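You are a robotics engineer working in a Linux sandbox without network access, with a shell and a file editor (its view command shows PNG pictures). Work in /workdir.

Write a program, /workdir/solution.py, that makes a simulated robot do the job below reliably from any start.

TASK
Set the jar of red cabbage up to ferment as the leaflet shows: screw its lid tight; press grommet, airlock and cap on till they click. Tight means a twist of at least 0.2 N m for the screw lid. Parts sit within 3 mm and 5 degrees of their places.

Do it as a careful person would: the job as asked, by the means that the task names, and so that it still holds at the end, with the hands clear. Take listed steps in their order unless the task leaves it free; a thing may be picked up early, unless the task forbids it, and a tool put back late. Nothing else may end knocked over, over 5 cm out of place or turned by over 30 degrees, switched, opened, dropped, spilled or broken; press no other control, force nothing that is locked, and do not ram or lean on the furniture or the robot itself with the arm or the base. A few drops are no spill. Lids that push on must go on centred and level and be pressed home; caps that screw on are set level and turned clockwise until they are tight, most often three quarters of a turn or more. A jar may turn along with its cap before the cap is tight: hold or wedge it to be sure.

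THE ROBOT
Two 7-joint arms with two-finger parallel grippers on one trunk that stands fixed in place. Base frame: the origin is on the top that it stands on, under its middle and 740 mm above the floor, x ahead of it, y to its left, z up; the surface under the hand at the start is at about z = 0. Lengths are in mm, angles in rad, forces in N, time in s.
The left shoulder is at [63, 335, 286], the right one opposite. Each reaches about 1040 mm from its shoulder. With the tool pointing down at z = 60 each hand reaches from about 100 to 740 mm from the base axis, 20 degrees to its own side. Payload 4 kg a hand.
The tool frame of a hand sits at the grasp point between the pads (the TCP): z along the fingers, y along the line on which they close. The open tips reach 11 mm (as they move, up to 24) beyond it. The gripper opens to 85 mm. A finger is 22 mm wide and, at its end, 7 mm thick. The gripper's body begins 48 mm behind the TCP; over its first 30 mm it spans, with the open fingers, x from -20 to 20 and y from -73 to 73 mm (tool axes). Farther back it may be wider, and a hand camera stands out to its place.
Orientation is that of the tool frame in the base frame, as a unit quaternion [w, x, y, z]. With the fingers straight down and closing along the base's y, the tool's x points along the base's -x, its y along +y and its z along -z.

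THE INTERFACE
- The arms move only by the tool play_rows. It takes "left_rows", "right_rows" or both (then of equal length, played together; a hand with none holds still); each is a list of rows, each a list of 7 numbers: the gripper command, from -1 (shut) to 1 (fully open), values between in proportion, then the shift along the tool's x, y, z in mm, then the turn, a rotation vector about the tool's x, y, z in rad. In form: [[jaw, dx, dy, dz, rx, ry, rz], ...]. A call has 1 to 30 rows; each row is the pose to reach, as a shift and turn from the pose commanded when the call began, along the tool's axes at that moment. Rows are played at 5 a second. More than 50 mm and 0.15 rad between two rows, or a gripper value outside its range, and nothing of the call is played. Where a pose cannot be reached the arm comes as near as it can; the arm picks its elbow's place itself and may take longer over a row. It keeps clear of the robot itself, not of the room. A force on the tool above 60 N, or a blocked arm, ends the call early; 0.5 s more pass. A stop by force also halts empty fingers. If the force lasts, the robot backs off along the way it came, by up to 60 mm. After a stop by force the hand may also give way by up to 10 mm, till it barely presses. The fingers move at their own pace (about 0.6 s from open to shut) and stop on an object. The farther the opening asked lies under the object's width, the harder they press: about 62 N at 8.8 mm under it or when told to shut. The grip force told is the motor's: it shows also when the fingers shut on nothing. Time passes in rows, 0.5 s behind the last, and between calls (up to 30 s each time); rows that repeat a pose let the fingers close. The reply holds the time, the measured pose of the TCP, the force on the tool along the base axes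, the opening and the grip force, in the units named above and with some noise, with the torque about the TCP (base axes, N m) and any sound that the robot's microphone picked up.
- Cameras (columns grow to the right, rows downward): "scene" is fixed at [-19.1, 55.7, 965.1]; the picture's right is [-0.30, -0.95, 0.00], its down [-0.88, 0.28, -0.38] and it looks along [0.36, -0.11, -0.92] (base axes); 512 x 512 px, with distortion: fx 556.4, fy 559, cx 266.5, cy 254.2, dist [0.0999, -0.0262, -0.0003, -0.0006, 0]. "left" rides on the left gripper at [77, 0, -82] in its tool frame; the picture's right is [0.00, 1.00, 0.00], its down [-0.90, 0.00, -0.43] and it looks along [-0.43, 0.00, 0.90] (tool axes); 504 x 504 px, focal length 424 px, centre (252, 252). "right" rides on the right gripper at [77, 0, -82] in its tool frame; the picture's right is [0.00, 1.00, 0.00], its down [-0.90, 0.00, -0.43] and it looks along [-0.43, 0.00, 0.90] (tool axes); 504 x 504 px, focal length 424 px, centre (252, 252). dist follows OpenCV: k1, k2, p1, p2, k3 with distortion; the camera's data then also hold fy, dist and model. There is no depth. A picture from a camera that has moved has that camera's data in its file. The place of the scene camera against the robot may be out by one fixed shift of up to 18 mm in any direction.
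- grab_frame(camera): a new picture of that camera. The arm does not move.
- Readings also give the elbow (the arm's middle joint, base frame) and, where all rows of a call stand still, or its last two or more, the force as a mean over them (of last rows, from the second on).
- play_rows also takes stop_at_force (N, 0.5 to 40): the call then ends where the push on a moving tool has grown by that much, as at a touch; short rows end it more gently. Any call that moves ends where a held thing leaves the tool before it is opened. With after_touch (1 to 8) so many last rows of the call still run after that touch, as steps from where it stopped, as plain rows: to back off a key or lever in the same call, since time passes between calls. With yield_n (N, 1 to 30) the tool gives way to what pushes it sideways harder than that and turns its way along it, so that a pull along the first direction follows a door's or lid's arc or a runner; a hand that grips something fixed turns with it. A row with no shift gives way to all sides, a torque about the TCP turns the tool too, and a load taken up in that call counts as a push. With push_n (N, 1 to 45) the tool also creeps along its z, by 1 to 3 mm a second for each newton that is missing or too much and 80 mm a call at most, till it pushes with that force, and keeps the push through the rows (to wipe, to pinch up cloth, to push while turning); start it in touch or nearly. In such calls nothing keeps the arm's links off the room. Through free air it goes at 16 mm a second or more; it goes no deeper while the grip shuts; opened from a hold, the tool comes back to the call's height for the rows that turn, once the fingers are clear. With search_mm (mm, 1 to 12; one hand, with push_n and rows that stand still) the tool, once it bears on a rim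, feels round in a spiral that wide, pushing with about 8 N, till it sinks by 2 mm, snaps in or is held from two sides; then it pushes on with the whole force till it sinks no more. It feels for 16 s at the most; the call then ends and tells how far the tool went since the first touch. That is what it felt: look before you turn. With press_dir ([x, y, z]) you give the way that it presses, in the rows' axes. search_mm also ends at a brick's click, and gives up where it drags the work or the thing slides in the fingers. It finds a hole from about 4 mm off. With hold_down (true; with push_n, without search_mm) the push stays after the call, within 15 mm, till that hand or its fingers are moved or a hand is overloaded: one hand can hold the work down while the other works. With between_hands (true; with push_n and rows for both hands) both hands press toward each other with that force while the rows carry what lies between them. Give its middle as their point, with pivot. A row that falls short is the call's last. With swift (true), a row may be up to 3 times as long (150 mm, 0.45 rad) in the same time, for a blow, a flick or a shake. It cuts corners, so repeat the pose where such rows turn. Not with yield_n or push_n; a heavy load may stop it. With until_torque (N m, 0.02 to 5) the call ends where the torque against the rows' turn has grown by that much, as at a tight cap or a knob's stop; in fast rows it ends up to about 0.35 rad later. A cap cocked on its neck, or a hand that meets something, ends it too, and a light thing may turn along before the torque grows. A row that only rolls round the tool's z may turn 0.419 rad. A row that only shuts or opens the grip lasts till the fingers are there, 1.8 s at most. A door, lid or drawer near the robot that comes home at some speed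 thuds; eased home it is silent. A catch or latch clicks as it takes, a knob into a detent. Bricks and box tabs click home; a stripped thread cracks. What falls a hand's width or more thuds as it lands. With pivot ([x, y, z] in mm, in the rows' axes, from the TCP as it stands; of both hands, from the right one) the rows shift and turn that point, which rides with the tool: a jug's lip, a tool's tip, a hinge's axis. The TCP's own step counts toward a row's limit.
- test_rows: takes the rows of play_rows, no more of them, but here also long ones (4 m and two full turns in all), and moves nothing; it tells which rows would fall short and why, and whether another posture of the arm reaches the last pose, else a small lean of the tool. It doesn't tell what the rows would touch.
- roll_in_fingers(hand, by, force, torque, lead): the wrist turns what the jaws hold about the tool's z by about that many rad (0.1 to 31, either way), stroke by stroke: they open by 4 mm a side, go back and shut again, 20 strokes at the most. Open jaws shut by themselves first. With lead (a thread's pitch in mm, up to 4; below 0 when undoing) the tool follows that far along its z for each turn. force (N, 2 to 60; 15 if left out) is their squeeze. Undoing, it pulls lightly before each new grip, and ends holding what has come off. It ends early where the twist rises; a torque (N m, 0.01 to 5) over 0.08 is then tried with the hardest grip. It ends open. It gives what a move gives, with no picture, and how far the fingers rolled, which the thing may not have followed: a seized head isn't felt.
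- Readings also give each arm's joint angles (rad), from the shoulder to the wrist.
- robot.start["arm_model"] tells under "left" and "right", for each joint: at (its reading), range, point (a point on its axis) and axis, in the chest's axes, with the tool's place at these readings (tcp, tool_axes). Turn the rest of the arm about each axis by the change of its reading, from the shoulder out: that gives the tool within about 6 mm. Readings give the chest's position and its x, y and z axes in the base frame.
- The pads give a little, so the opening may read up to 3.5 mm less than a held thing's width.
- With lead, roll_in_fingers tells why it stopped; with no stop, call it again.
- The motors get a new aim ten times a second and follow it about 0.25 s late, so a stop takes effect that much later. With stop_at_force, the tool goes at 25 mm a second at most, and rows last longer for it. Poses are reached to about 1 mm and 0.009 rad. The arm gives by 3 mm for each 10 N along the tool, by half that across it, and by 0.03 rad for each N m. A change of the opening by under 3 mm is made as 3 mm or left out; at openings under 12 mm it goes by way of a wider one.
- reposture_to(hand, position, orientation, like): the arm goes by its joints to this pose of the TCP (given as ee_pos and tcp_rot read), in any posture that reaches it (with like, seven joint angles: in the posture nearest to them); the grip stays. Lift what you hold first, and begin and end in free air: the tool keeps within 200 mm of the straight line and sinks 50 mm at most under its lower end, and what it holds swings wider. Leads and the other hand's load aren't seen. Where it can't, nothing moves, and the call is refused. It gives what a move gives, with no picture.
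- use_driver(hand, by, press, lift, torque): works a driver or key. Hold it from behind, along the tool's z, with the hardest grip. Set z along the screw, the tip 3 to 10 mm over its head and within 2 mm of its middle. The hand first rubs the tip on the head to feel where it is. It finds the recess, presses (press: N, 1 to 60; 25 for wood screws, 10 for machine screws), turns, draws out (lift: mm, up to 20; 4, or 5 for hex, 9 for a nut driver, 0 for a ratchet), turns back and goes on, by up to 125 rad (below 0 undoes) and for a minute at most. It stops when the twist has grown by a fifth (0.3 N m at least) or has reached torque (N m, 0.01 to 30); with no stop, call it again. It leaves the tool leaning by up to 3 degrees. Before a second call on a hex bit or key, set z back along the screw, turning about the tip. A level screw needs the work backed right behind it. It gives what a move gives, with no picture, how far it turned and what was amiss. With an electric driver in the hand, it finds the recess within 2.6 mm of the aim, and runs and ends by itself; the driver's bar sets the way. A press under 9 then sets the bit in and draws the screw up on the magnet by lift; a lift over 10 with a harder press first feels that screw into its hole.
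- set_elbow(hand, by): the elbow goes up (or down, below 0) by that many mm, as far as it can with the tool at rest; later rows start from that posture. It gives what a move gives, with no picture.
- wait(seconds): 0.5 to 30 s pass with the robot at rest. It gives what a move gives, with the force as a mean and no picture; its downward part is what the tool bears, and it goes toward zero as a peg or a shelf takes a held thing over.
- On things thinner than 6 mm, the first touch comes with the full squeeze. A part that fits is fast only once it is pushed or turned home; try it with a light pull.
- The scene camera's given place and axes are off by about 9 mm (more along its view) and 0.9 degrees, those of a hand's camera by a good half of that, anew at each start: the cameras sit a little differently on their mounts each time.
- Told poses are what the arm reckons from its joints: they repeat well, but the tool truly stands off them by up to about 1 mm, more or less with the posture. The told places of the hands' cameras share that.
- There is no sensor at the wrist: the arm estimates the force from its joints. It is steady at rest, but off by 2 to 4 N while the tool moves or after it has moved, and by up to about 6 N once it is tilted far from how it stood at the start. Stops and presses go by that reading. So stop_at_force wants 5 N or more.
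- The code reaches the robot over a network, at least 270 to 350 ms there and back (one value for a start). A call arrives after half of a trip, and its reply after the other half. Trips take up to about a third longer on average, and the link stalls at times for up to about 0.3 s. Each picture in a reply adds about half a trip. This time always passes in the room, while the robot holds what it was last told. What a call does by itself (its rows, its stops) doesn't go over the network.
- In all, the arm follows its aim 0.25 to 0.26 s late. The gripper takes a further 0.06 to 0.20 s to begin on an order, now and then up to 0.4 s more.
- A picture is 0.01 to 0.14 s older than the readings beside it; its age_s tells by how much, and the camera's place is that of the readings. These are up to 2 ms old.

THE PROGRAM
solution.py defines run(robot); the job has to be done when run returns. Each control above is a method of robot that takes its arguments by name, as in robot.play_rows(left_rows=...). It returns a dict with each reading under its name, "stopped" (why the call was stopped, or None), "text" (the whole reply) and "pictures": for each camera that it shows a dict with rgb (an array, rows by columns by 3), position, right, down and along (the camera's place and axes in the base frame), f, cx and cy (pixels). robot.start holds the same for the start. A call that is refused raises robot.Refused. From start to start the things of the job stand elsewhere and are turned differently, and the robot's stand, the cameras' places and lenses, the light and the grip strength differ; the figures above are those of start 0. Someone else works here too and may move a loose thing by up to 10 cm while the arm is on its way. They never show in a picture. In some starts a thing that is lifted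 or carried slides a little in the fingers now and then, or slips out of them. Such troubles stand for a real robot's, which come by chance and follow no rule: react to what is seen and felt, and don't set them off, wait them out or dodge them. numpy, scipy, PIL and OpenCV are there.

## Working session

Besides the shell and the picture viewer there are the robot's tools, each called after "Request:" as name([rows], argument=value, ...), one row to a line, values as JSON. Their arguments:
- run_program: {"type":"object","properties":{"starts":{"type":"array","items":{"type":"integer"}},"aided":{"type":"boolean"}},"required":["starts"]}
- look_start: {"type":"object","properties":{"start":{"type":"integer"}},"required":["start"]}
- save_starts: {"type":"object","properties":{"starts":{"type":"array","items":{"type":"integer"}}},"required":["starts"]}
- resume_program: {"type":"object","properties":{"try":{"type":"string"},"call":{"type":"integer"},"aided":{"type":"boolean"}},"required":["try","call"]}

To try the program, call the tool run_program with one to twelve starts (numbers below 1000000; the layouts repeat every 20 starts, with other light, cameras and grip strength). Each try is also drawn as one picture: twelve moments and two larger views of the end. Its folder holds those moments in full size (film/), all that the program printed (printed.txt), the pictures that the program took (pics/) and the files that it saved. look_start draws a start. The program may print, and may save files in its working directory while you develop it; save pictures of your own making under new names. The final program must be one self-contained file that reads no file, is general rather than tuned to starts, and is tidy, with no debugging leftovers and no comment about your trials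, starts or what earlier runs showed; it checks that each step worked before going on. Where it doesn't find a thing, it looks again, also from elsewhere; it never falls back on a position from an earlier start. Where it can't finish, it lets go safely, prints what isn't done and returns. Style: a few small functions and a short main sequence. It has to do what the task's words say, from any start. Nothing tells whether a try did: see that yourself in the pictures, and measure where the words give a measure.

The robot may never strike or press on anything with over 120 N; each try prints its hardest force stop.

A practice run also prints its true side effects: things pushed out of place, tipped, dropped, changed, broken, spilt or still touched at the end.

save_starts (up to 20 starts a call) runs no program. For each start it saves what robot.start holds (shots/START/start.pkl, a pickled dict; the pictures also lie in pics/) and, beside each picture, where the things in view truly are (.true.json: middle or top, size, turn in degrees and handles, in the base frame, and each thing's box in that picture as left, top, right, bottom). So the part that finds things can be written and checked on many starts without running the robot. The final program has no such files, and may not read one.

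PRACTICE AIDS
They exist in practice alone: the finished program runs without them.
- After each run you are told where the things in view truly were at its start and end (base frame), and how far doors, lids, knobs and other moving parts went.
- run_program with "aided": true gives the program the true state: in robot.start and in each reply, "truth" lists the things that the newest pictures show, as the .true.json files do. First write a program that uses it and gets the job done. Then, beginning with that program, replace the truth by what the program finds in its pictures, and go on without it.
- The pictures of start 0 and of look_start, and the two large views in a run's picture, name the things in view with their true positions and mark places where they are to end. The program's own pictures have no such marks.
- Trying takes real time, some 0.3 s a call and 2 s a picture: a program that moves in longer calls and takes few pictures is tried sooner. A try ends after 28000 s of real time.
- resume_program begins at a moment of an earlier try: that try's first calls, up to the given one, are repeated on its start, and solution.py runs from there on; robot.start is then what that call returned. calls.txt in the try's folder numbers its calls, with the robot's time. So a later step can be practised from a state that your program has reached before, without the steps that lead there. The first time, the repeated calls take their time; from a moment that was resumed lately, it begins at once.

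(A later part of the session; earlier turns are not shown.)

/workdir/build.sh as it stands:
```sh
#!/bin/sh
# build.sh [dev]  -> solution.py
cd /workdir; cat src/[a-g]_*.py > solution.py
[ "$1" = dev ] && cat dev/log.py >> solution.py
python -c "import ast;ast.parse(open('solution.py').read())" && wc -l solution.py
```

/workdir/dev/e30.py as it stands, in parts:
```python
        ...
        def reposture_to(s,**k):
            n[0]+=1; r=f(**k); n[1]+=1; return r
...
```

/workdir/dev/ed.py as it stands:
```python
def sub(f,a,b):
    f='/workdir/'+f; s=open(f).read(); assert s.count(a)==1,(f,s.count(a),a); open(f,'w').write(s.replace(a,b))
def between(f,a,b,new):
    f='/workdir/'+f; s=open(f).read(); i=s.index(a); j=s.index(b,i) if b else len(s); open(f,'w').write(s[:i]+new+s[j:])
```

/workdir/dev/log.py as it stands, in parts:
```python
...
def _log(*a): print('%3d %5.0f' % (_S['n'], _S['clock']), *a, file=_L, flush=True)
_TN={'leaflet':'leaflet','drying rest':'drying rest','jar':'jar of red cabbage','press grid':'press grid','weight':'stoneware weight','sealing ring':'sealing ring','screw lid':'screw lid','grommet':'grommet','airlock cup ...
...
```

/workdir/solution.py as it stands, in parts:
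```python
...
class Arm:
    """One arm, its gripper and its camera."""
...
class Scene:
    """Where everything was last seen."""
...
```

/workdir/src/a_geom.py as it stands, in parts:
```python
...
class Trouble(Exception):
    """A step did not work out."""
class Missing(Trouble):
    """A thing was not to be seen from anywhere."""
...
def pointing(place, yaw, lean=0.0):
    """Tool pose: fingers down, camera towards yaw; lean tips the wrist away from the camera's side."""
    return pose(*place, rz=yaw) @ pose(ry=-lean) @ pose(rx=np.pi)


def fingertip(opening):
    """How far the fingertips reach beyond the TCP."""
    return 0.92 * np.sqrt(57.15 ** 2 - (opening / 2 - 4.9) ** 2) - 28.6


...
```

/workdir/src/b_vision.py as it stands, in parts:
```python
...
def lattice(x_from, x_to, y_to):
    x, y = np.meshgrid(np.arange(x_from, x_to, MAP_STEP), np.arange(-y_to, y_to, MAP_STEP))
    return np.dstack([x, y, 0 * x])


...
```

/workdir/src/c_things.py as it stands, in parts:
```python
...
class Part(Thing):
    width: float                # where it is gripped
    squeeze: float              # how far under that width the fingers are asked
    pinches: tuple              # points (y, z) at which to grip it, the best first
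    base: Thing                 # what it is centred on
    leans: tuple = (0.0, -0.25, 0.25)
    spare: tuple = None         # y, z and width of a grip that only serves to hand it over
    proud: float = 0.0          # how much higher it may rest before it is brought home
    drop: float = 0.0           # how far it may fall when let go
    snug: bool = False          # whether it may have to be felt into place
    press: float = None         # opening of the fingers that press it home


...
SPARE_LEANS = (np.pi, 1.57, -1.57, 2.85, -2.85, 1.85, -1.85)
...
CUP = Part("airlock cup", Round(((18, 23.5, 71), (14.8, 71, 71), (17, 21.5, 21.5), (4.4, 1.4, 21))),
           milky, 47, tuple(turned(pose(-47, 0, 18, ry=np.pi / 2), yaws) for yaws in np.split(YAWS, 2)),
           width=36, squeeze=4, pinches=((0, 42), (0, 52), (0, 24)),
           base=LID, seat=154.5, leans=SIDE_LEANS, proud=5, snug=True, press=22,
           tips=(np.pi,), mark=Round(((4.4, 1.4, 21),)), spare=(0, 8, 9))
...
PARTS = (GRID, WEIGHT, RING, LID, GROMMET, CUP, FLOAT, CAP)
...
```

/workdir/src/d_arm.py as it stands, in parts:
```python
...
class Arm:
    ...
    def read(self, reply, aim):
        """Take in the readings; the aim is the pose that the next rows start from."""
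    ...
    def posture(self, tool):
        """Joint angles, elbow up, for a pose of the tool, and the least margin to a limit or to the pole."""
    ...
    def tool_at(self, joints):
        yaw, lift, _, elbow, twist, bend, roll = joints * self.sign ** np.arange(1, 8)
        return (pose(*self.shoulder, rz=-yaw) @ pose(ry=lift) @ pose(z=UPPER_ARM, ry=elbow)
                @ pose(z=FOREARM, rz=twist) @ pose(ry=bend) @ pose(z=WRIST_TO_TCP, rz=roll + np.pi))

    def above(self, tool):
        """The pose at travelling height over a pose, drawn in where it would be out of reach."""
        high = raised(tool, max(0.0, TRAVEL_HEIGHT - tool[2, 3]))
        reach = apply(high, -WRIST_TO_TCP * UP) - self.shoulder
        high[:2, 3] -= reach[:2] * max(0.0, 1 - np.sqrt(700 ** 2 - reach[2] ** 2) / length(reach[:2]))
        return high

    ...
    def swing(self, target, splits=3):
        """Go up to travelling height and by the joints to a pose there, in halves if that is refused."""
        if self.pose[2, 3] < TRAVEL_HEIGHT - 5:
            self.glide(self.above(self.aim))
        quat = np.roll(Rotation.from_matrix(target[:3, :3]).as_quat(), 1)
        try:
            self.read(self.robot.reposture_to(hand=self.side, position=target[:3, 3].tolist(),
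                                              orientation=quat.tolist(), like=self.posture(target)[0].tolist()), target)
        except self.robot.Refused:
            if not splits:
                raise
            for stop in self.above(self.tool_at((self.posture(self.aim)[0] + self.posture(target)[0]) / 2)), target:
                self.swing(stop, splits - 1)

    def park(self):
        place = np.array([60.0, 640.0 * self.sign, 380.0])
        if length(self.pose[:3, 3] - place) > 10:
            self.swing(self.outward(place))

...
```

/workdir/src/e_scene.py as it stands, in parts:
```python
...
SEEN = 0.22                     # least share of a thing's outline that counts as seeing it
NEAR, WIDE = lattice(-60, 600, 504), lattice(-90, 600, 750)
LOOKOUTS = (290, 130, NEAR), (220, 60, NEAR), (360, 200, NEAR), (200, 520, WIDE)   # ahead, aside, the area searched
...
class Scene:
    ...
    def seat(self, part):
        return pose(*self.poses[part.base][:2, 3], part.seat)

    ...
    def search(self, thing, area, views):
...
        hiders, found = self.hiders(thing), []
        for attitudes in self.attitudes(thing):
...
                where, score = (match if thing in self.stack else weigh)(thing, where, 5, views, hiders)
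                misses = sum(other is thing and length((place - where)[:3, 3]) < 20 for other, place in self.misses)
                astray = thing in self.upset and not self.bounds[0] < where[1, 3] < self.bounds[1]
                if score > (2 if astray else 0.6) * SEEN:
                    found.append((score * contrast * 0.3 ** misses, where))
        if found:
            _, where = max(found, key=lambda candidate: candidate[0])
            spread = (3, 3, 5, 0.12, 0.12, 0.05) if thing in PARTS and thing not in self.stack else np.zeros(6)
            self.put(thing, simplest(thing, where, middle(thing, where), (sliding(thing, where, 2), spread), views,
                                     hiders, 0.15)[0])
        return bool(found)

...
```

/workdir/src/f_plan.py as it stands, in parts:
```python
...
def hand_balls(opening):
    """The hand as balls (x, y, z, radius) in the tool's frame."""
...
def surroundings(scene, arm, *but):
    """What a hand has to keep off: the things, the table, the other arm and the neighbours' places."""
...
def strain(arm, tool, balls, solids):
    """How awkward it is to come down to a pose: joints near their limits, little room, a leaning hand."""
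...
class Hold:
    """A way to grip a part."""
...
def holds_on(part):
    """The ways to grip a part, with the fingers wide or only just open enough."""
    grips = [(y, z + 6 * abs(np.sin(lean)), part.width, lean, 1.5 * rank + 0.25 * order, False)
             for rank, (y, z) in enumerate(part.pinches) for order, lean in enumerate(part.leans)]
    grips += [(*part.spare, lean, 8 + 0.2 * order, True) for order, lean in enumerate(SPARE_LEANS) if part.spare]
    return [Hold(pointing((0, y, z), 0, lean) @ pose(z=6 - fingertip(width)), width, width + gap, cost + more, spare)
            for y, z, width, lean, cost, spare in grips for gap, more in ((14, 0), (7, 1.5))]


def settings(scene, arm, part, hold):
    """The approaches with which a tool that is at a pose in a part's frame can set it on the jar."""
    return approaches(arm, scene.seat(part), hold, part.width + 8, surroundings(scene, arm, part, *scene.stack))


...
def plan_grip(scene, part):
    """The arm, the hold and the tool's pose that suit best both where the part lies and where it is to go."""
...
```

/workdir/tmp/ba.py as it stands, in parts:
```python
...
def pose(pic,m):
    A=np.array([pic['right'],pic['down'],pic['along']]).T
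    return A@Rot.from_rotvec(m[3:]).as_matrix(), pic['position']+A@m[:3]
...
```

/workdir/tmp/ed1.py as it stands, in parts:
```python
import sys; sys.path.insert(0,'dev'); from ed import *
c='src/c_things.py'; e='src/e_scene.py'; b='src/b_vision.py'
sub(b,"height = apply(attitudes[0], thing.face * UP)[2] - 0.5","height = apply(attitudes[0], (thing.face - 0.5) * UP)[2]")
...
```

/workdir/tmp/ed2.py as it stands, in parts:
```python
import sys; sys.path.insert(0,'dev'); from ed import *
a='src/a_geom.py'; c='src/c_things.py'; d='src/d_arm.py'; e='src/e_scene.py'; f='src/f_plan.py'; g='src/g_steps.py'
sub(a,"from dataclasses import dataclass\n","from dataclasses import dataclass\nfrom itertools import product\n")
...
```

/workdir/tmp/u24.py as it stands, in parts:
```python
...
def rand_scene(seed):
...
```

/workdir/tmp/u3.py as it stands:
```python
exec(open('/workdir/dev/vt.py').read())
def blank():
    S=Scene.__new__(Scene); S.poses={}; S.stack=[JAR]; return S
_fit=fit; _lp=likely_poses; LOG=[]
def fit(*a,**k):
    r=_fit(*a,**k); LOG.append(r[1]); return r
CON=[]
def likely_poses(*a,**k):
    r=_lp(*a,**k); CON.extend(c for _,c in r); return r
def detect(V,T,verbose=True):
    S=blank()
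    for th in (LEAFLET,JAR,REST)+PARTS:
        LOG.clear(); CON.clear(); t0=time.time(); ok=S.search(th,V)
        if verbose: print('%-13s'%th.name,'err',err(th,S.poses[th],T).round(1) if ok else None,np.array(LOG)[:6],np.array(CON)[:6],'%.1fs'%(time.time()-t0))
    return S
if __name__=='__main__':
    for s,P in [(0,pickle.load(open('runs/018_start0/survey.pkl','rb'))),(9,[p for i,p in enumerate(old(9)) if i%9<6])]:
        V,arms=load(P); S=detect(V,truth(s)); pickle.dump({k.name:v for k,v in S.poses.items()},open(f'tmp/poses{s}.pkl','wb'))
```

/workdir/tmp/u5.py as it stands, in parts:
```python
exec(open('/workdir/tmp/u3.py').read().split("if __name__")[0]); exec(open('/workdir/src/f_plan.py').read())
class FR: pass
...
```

```bash
cd /workdir && python - <<'E'
import sys; sys.path.insert(0,'dev')
from ed import *
f='src/d_arm.py'
between(f,"        try:\n            self.read(self.robot.reposture_to","    def park(self):",'''        try:
            reply = self.robot.reposture_to(hand=self.side, position=target[:3, 3].tolist(),
                                            orientation=quat.tolist(), like=self.posture(target)[0].tolist())
        except self.robot.Refused:
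            if not splits:
                raise
            for stop in self.above(self.tool_at((self.posture(self.aim)[0] + self.posture(target)[0]) / 2)), target:
                self.swing(stop, splits - 1)
        else:
            self.read(reply, target)
            if reply["stopped"]:
                raise Trouble("the swing was cut short")

''')
f='src/e_scene.py'
sub(f,'lattice(-90, 600, 750)','lattice(-90, 660, 750)')
sub(f,'if score > (2 if astray else 0.6) * SEEN:','if score * 0.6 ** misses > (2 if astray else 0.6) * SEEN:')
f='src/c_things.py'
sub(f,"    leans: tuple = (0.0, -0.25, 0.25)\n","    leans: tuple = (0.0, -0.25, 0.25)\n    bite: float = 6.0           # how far the fingertips reach beyond a pinch\n")
sub(f,"width=36, squeeze=4, pinches=((0, 42), (0, 52), (0, 24)),\n","width=36, squeeze=4, pinches=((0, 42), (0, 52), (0, 24)), bite=9,\n")
f='src/f_plan.py'
between(f,"    grips = [(y, z + 6 * abs","def settings(",'''    grips = [(y, z + 6 * abs(np.sin(lean)), part.width, part.bite, lean, 1.5 * rank + 0.25 * order, False)
             for rank, (y, z) in enumerate(part.pinches) for order, lean in enumerate(part.leans)]
    grips += [(*part.spare, 6, lean, 8 + 0.2 * order, True) for order, lean in enumerate(SPARE_LEANS) if part.spare]
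    return [Hold(pointing((0, y, z), 0, lean) @ pose(z=bite - fingertip(width)), width, width + gap, cost + more, spare)
            for y, z, width, bite, lean, cost, spare in grips for gap, more in ((14, 0), (7, 1.5))]


''')
E
cat dev/ed.py; diff -r tmp/src_074 src | head -150; awk 'length>120' src/*.py; ls tmp/*.py | tr '\n' ' '; cat tmp/u24.py
```

```text
def sub(f,a,b):
    f='/workdir/'+f; s=open(f).read(); assert s.count(a)==1,(f,s.count(a),a); open(f,'w').write(s.replace(a,b))
def between(f,a,b,new):
    f='/workdir/'+f; s=open(f).read(); i=s.index(a); j=s.index(b,i) if b else len(s); open(f,'w').write(s[:i]+new+s[j:])
diff -r tmp/src_074/b_vision.py src/b_vision.py
214,219c214,216
< MAP = lattice(-60, 600, 504)
< 
< 
< def level_map(views, colour, height, hiders):
<     """A measure of colour drawn on a level plane and averaged over the views, and where it is known."""
<     total, count = np.zeros((2, *MAP.shape[:2]), np.float32)
---
> def level_map(cells, views, colour, hiders):
>     """A measure of colour drawn on a lattice and averaged over the views, and where it is known."""
>     total, count = np.zeros((2, *cells.shape[:2]), np.float32)
221,222c218,219
<         seen = view.sees(MAP[::2, ::2] + height * UP, hiders).repeat(2, 0).repeat(2, 1)
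<         pixels = np.float32(view.project(MAP + height * UP))
---
>         seen = view.sees(cells[::2, ::2], hiders).repeat(2, 0).repeat(2, 1)
>         pixels = np.float32(view.project(cells))
235c232
< def likely_poses(thing, attitudes, views, hiders):
---
> def likely_poses(thing, attitudes, area, views, hiders):
238c235
<     colour, known = level_map(views, thing.colour, height, hiders)
---
>     colour, known = level_map(area + height * UP, views, thing.colour, hiders)
250,251c247,248
<         poses.append((pose(*MAP[cell]) @ attitudes[np.argmax([layer[cell] for layer in contrasts])], contrast[cell]))
<         contrast[length(MAP - MAP[cell], axis=-1) < 35] = -1
---
>         poses.append((pose(*area[cell]) @ attitudes[np.argmax([layer[cell] for layer in contrasts])], contrast[cell]))
>         contrast[length(area - area[cell], axis=-1) < 35] = -1
diff -r tmp/src_074/c_things.py src/c_things.py
54a55
>     bite: float = 6.0           # how far the fingertips reach beyond a pinch
98c99
<            width=36, squeeze=4, pinches=((0, 42), (0, 52), (0, 24)),
---
>            width=36, squeeze=4, pinches=((0, 42), (0, 52), (0, 24)), bite=9,
diff -r tmp/src_074/d_arm.py src/d_arm.py
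122,123c122,123
<             self.read(self.robot.reposture_to(hand=self.side, position=target[:3, 3].tolist(),
<                                               orientation=quat.tolist(), like=self.posture(target)[0].tolist()), target)
---
>             reply = self.robot.reposture_to(hand=self.side, position=target[:3, 3].tolist(),
>                                             orientation=quat.tolist(), like=self.posture(target)[0].tolist())
128a129,132
>         else:
>             self.read(reply, target)
>             if reply["stopped"]:
>                 raise Trouble("the swing was cut short")
diff -r tmp/src_074/e_scene.py src/e_scene.py
4a5,6
> NEAR, WIDE = lattice(-60, 600, 504), lattice(-90, 660, 750)
> LOOKOUTS = (290, 130, NEAR), (220, 60, NEAR), (360, 200, NEAR), (200, 520, WIDE)   # ahead, aside, the area searched
153,154c155,156
<     def search(self, thing, views):
<         """Look for a thing anywhere on the table; tells whether it was found."""
---
>     def search(self, thing, area, views):
>         """Look for a thing anywhere in an area; tells whether it was found."""
157c159
<             for where, contrast in likely_poses(thing, attitudes, views, hiders):
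---
>             for where, contrast in likely_poses(thing, attitudes, area, views, hiders):
161c163
<                 if score > (2 if astray else 0.6) * SEEN:
---
>                 if score * 0.6 ** misses > (2 if astray else 0.6) * SEEN:
179,184c181,185
<     def search_all(self, views):
<         self.search(LEAFLET, views)
<         any(self.search(thing, views) for thing in (LID, RING, JAR) if thing in self.stack)
<         for thing in (REST, *PARTS):
<             if thing not in self.stack:
<                 self.search(thing, views)
---
>     def search_all(self, area, views, known):
>         """Search for all that is not taken as known; the jar is told by the topmost of its wide parts."""
>         jar = [thing for thing in (LID, RING, JAR) if thing in self.stack]
>         for things in ([LEAFLET], jar, *([thing] for thing in (REST, *PARTS) if thing not in self.stack)):
>             any(self.search(thing, area, views) for thing in things if thing not in known)
186c187
<     def survey(self, shift):
---
>     def survey(self, ahead, aside, area, known):
194c195
<                     arm.swing(arm.outward(np.array([290 - shift, (130 - shift) * arm.sign, TRAVEL_HEIGHT]), yaw))
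---
>                     arm.swing(arm.outward(np.array([ahead, aside * arm.sign, TRAVEL_HEIGHT]), yaw))
198c199
<         self.search_all(views)
---
>         self.search_all(area, views, known)
202c203
<             self.search_all(views)
---
>             self.search_all(area, views, known)
207,214c208,214
<         """Look round, from other places if need be, till the things are found."""
<         for shift in (0, 70, -70, None):
<             missing = [thing.name for thing in things if thing not in self.poses]
<             if missing and shift is None:
<                 raise Missing("not found: " + ", ".join(missing))
<             if missing:
<                 self.survey(shift)
< 
---
>         """Look round till the things are found: for everything first, then from elsewhere for what is missing."""
>         for count, lookout in enumerate(LOOKOUTS):
>             if any(thing not in self.poses for thing in things):
>                 self.survey(*lookout, known=set(self.poses) if count else ())
>         missing = [thing.name for thing in things if thing not in self.poses]
>         if missing:
>             raise Missing("not found: " + ", ".join(missing))
diff -r tmp/src_074/f_plan.py src/f_plan.py
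75c75
<     grips = [(y, z + 6 * abs(np.sin(lean)), part.width, lean, 1.5 * rank + 0.25 * order, False)
---
>     grips = [(y, z + 6 * abs(np.sin(lean)), part.width, part.bite, lean, 1.5 * rank + 0.25 * order, False)
77,79c77,79
<     grips += [(*part.spare, lean, 8 + 0.2 * order, True) for order, lean in enumerate(SPARE_LEANS) if part.spare]
<     return [Hold(pointing((0, y, z), 0, lean) @ pose(z=6 - fingertip(width)), width, width + gap, cost + more, spare)
<             for y, z, width, lean, cost, spare in grips for gap, more in ((14, 0), (7, 1.5))]
---
>     grips += [(*part.spare, 6, lean, 8 + 0.2 * order, True) for order, lean in enumerate(SPARE_LEANS) if part.spare]
>     return [Hold(pointing((0, y, z), 0, lean) @ pose(z=bite - fingertip(width)), width, width + gap, cost + more, spare)
>             for y, z, width, bite, lean, cost, spare in grips for gap, more in ((14, 0), (7, 1.5))]
tmp/ba.py tmp/c_arm_old.py tmp/chroma.py tmp/course.py tmp/course2.py tmp/dip.py tmp/ed1.py tmp/ed2.py tmp/ed3.py tmp/ed4.py tmp/final_074.py tmp/fing.py tmp/grid.py tmp/kin.py tmp/margins.py tmp/odd.py tmp/offs.py tmp/offs2.py tmp/offs3.py tmp/post.py tmp/rect.py tmp/seq.py tmp/slides.py tmp/stages.py tmp/t1.py tmp/t10.py tmp/t11.py tmp/t2.py tmp/t3.py tmp/t4.py tmp/t5.py tmp/t6.py tmp/t7.py tmp/t8.py tmp/t9.py tmp/tab.py tmp/tr.py tmp/u1.py tmp/u10.py tmp/u11.py tmp/u12.py tmp/u13.py tmp/u14.py tmp/u15.py tmp/u16.py tmp/u17.py tmp/u18.py tmp/u19.py tmp/u2.py tmp/u20.py tmp/u21.py tmp/u22.py tmp/u23.py tmp/u24.py tmp/u25.py tmp/u3.py tmp/u30.py tmp/u31.py tmp/u32.py tmp/u33.py tmp/u34.py tmp/u35.py tmp/u4.py tmp/u40.py tmp/u41.py tmp/u42.py tmp/u5.py tmp/u6.py tmp/u7.py tmp/u8.py tmp/u9.py tmp/vt_old.py exec(open('/workdir/tmp/u23.py').read().split("if __name__=='__main__':\n    G")[0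])
LIM=dict(leaflet=15,jar=21,part=15,post=86,base=90); LIM['drying rest']=12
def rand_scene(seed):
    rng=np.random.default_rng(seed); S=true_scene(seed%20); S.misses=[]; S.grips=[]
    for p in FREE: S.poses.pop(p,None)
    y0=S.poses[LEAFLET][1,3]
    for p in FREE:
        while 1:
            c=np.array([rng.uniform(30,480),y0+rng.uniform(-390,230),0])
            if all(v>LIM[k] for k,v in gaps(S,p,c).items()): break
        R=pose(rz=rng.uniform(0,6.3))@pose(ry=np.pi/2) if p is CUP else pose()
        S.poses[p]=pose(c[0],c[1],18 if p is CUP else MID[p.name][2])@R@pose(*-np.array(MID[p.name]))
    return S
if __name__=='__main__':
  for seed in range(int(sys.argv[1]),int(sys.argv[2])):
    S=rand_scene(seed); out=[]
    for p in PARTS:
        if p not in S.poses: continue
        c=centre(S,p); g=gaps(S,p,c) if p in FREE else {}
        try:
            arm,hold,tool=plan_grip(S,p); k=strain(arm,tool,hand_balls(p.width+14),surroundings(S,arm,p))
            if k>3: out.append('%s %.1f'%(p.name,k))
        except Trouble: out.append('NONE %s at %s %s'%(p.name,c[:2].round(),{k:round(v) for k,v in g.items() if v<125 and (v<60 or k in('post','base'))}))
        S.poses[p]=S.seat(p); S.stack.append(p)
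    print(seed,' | '.join(out),flush=True)
```

```bash
cd /workdir && python - <<'E'
import sys; sys.path.insert(0,'dev')
from ed import *
sub('src/e_scene.py','''        if missing:
            raise Missing("not found: " + ", ".join(missing))
''','''        if missing:
            doubted, self.misses = self.misses, []      # a place that was passed over deserves another look
            raise (Trouble if doubted else Missing)("not found: " + ", ".join(missing))
''')
E
nproc; head -30 tmp/u23.py; ls shots | head -30 | tr '\n' ' '; ls shots/0
```

```text
2
exec(open('/workdir/tmp/u5.py').read().split("if __name__=='__main__':\n  for s")[0])
FREE=(GRID,WEIGHT,LID,CUP,FLOAT,CAP)
RAD={GRID:29,WEIGHT:28,LID:43,CUP:38,FLOAT:11,CAP:22}
def centre(S,p): return apply(S.poses[p],np.array(MID[p.name],float))
def gaps(S,p,c):
    pts=np.array([[c[0],c[1],z] for z in (4,20,60)])
    g={}
    for t,w in S.poses.items():
        if t is p or t in (RING,GROMMET): continue
        k='part' if t in FREE else t.name
        d=(length((centre(S,t)-c)[:2])-RAD[t]) if t in FREE else min(s.distance(pts).min() for s in t.shape.solids(w))
        g[k]=min(g.get(k,999),d-RAD[p])
    g['post']=length(c[:2])-RAD[p]; g['base']=min(length(c[:2]-[60,y]) for y in(330,-330))-RAD[p]
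    return g
if __name__=='__main__':
    G={}
    for s in range(20):
        S=true_scene(s)
        for p in FREE:
            if p in S.poses:
                for k,v in gaps(S,p,centre(S,p)).items(): G.setdefault(k,[]).append(v)
    for k,v in G.items(): print(k,np.sort(v)[:10].round())
0 1 10 11 12 13 14 15 16 17 18 19 2 3 4 5 6 7 8 9 pics
start.pkl
```

```bash
cd /workdir && head -12 tmp/u5.py | cut -c1-160; cat > tmp/u50.py <<'E'
exec(open('/workdir/tmp/u24.py').read().split("if __name__=='__main__':\n  for seed")[0])
for seed in range(int(sys.argv[1]),int(sys.argv[2])):
    out=[]
    for bite in (6,9):
        object.__setattr__(CUP,'bite',bite)
        S=rand_scene(seed)
        for p in PARTS[:5]:
            S.poses[p]=S.seat(p); S.stack.append(p)
        try:
            arm,hold,tool=plan_grip(S,CUP); k=strain(arm,tool,hand_balls(hold.opening),surroundings(S,arm,CUP))
            out.append('%s lean %.2f open %d hc %.1f strain %.1f'%(arm.side[0],np.arctan2(hold.pose[0,2],-hold.pose[2,2]),hold.opening,hold.handicap,k))
        except Trouble: out.append('NONE')
    print(seed,' | '.join(out),flush=True)
E
./build.sh && (OMP_NUM_THREADS=1 timeout 500 python tmp/u50.py 0 20 > tmp/a.txt 2>&1 & OMP_NUM_THREADS=1 timeout 500 python tmp/u50.py 20 40 > tmp/b.txt 2>&1; wait); cat tmp/a.txt tmp/b.txt
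```

```text
exec(open('/workdir/tmp/u3.py').read().split("if __name__")[0]); exec(open('/workdir/src/f_plan.py').read())
class FR: pass
def true_scene(s,cupyaw=0):
    S=blank(); T=truth(s); r=FR(); r.start=pickle.load(open(f'shots/{s}/start.pkl','rb')); S.arms=[Arm(r,'left'),Arm(r,'right')]
    for th in (LEAFLET,JAR,REST)+PARTS:
        t=T.get(TN[th.name])
        if t is None: continue
        R=pose(rz=np.radians(t['yaw']+90)) if th in(LEAFLET,REST) else pose(rz=cupyaw)@pose(ry=np.pi/2) if th is CUP else pose()
        S.poses[th]=pose(*t['centre'])@R@pose(*-np.array(MID[th.name]))
    return S
def describe(arm,hold,tool):
    return '%s yaw%4.0f lean%5.2f'%(arm.side[0],np.degrees(azimuth(tool[:,0])),np.arctan2(hold[0,2],-hold[2,2]))
1358 solution.py
Traceback (most recent call last):
  File "/workdir/tmp/u50.py", line 6, in <module>
    S=rand_scene(seed)
  File "<string>", line 4, in rand_scene
  File "<string>", line 4, in true_scene
TypeError: Arm.__init__() missing 1 required positional argument: 'sounds'
Traceback (most recent call last):
  File "/workdir/tmp/u50.py", line 6, in <module>
    S=rand_scene(seed)
  File "<string>", line 4, in rand_scene
  File "<string>", line 4, in true_scene
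TypeError: Arm.__init__() missing 1 required positional argument: 'sounds'
```

```bash
cd /workdir && sed -i "s/Arm(r,'left'),Arm(r,'right')/Arm(r,'left',set()),Arm(r,'right',set())/" tmp/u5.py && sed -i 's/S.misses=\[\]; S.grips=\[\]/S.misses=[]; S.grips=[]; S.upset=set()/' tmp/u24.py && (OMP_NUM_THREADS=1 timeout 500 python tmp/u50.py 0 20 > tmp/a.txt 2>&1 & OMP_NUM_THREADS=1 timeout 500 python tmp/u50.py 20 40 > tmp/b.txt 2>&1; wait); cat tmp/a.txt tmp/b.txt
```

```text
0 l lean 1.57 open 50 hc 0.8 strain 1.7 | l lean 1.57 open 50 hc 0.8 strain 1.9
1 l lean -1.57 open 50 hc 1.8 strain 1.0 | l lean -1.57 open 50 hc 1.8 strain 1.2
2 l lean 1.00 open 50 hc 0.0 strain 0.9 | l lean 1.00 open 50 hc 0.0 strain 1.0
3 l lean 1.57 open 50 hc 0.8 strain 1.1 | l lean 1.57 open 50 hc 0.8 strain 1.3
4 l lean 1.25 open 50 hc 0.2 strain 1.1 | l lean 1.00 open 50 hc 0.0 strain 1.9
5 l lean 1.25 open 50 hc 0.2 strain 0.8 | l lean 1.25 open 50 hc 0.2 strain 0.9
6 r lean 1.57 open 50 hc 0.8 strain 0.6 | r lean 1.57 open 50 hc 0.8 strain 0.7
7 r lean 1.25 open 50 hc 0.2 strain 1.1 | l lean 1.00 open 50 hc 0.0 strain 1.8
8 l lean 1.57 open 50 hc 0.8 strain 0.9 | l lean 1.57 open 50 hc 0.8 strain 1.1
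9 l lean 1.00 open 50 hc 0.0 strain 0.8 | l lean 1.00 open 50 hc 0.0 strain 0.9
10 r lean 1.00 open 50 hc 0.0 strain 0.9 | r lean 1.00 open 50 hc 0.0 strain 1.0
11 l lean -1.57 open 50 hc 1.8 strain 0.7 | l lean -1.57 open 50 hc 1.8 strain 0.8
12 r lean 1.00 open 50 hc 0.0 strain 1.3 | r lean 1.00 open 50 hc 0.0 strain 1.4
13 l lean 1.25 open 50 hc 0.2 strain 2.1 | l lean 1.00 open 50 hc 0.0 strain 2.7
14 r lean 1.00 open 50 hc 0.0 strain 0.9 | r lean 1.00 open 50 hc 0.0 strain 1.0
15 l lean 1.00 open 50 hc 0.0 strain 1.1 | l lean 1.00 open 50 hc 0.0 strain 1.2
16 l lean 1.00 open 50 hc 0.0 strain 1.2 | l lean 1.25 open 50 hc 0.2 strain 0.9
17 l lean 1.00 open 50 hc 0.0 strain 1.1 | l lean 1.00 open 50 hc 0.0 strain 1.2
18 l lean 1.57 open 50 hc 0.8 strain 0.5 | l lean 1.57 open 50 hc 0.8 strain 0.6
19 r lean 1.25 open 50 hc 0.2 strain 1.0 | r lean 1.25 open 50 hc 0.2 strain 1.1
20 l lean -1.57 open 50 hc 1.8 strain 1.0 | l lean -1.57 open 50 hc 1.8 strain 1.2
21 r lean 1.00 open 50 hc 0.0 strain 1.0 | r lean 1.25 open 50 hc 0.2 strain 0.7
22 l lean 1.00 open 50 hc 0.0 strain 1.0 | l lean 1.00 open 50 hc 0.0 strain 1.1
23 l lean 1.00 open 50 hc 0.0 strain 1.0 | l lean 1.00 open 50 hc 0.0 strain 1.2
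24 r lean 1.57 open 50 hc 0.8 strain 1.0 | r lean 1.57 open 50 hc 0.8 strain 1.2
25 r lean 1.00 open 50 hc 0.0 strain 1.5 | r lean 1.00 open 50 hc 0.0 strain 1.5
26 r lean 1.57 open 50 hc 0.8 strain 0.5 | r lean 1.57 open 50 hc 0.8 strain 0.6
27 l lean 1.25 open 50 hc 0.2 strain 0.8 | l lean 1.25 open 50 hc 0.2 strain 0.9
28 r lean 1.00 open 50 hc 0.0 strain 2.1 | r lean 1.25 open 50 hc 0.2 strain 2.3
29 r lean 1.00 open 50 hc 0.0 strain 1.1 | r lean 1.00 open 50 hc 0.0 strain 1.3
30 r lean 1.57 open 50 hc 0.8 strain 0.8 | r lean 1.57 open 50 hc 0.8 strain 0.9
31 l lean 1.25 open 50 hc 0.2 strain 1.6 | l lean 1.57 open 50 hc 0.8 strain 1.4
32 l lean 1.57 open 50 hc 0.8 strain 1.2 | l lean 1.57 open 50 hc 0.8 strain 1.4
33 l lean 1.25 open 50 hc 0.2 strain 1.0 | l lean 1.00 open 50 hc 0.0 strain 1.8
34 l lean 1.57 open 50 hc 0.8 strain 0.4 | l lean 1.57 open 50 hc 0.8 strain 0.5
35 l lean -1.57 open 50 hc 1.8 strain 0.5 | l lean -1.57 open 50 hc 1.8 strain 0.6
36 l lean 1.57 open 50 hc 0.8 strain 1.4 | l lean -1.25 open 50 hc 1.5 strain 1.0
37 l lean -1.57 open 50 hc 1.8 strain 0.5 | l lean -1.57 open 50 hc 1.8 strain 0.5
38 l lean 1.57 open 50 hc 0.8 strain 1.0 | l lean 1.57 open 50 hc 0.8 strain 1.2
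39 r lean -1.57 open 50 hc 1.8 strain 1.0 | r lean -1.57 open 50 hc 1.8 strain 1.2
```

```bash
cd /workdir && cat >> dev/log.py <<'E'
def _drops(**odds):
    """Practice only: open the fingers during a lift, to exercise the recovery."""
    todo, play, fp = {}, Arm.play, fit_part
    def fit_p(scene, part):
        if 'part' not in _S:
            rng = np.random.default_rng(int(time.time() * 1000) % 10 ** 9 + os.getpid())
            todo.update({p: rng.uniform(10, 70) if rng.random() < 0.65 else rng.uniform(95, 220)
                         for p in PARTS if rng.random() < odds.get(p.name.split()[-1], 0)})
        _S['part'] = part; return fp(scene, part)
    globals()['fit_part'] = fit_p
    def p(self, steps, **o):
        part = _S.get('part')
        if self.load is not None and part in todo and not o:
            zs = np.array([(self.aim @ pose(*s))[2, 3] for s in steps]); h = self.source[2, 3] + todo[part]
            if zs[-1] > h > self.aim[2, 3]:
                _log('!! TEST DROP', part.name, 'from %.0f up' % todo.pop(part), 'at', self.aim[:2, 3])
                rows = [[min(85, self.width + 8 if z > h else self.opening) / 42.5 - 1, *map(float, s)] for s, z in zip(steps, zs)]
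                self.read(self.robot.play_rows(**{self.side + '_rows': rows}), self.aim @ pose(*steps[-1]))
                return play(self, np.zeros((4, 6)))
        return play(self, steps, **o)
    Arm.play = p
_s0 = Scene.search
def _s1(self, th, *a):
    r = _s0(self, th, *a)
    if th in self.upset:
        for p in _PICS[::-1][:12]:
            t = [x for x in p['truth'] if x['name'] == _TN[th.name] and 'centre' in x]
            if t: _log('   TRUE', th.name, t[0]['centre'], 'tilt', t[0]['tilt']); break
        else: _log('   TRUE', th.name, 'not in view')
    return r
Scene.search = _s1
E
./build.sh dev && echo "_drops(grid=.25, weight=.5, ring=.25, lid=.5, grommet=.3, cup=1, float=.5, cap=.5)" >> solution.py && python -c "import solution"
```

```text
1510 solution.py
```

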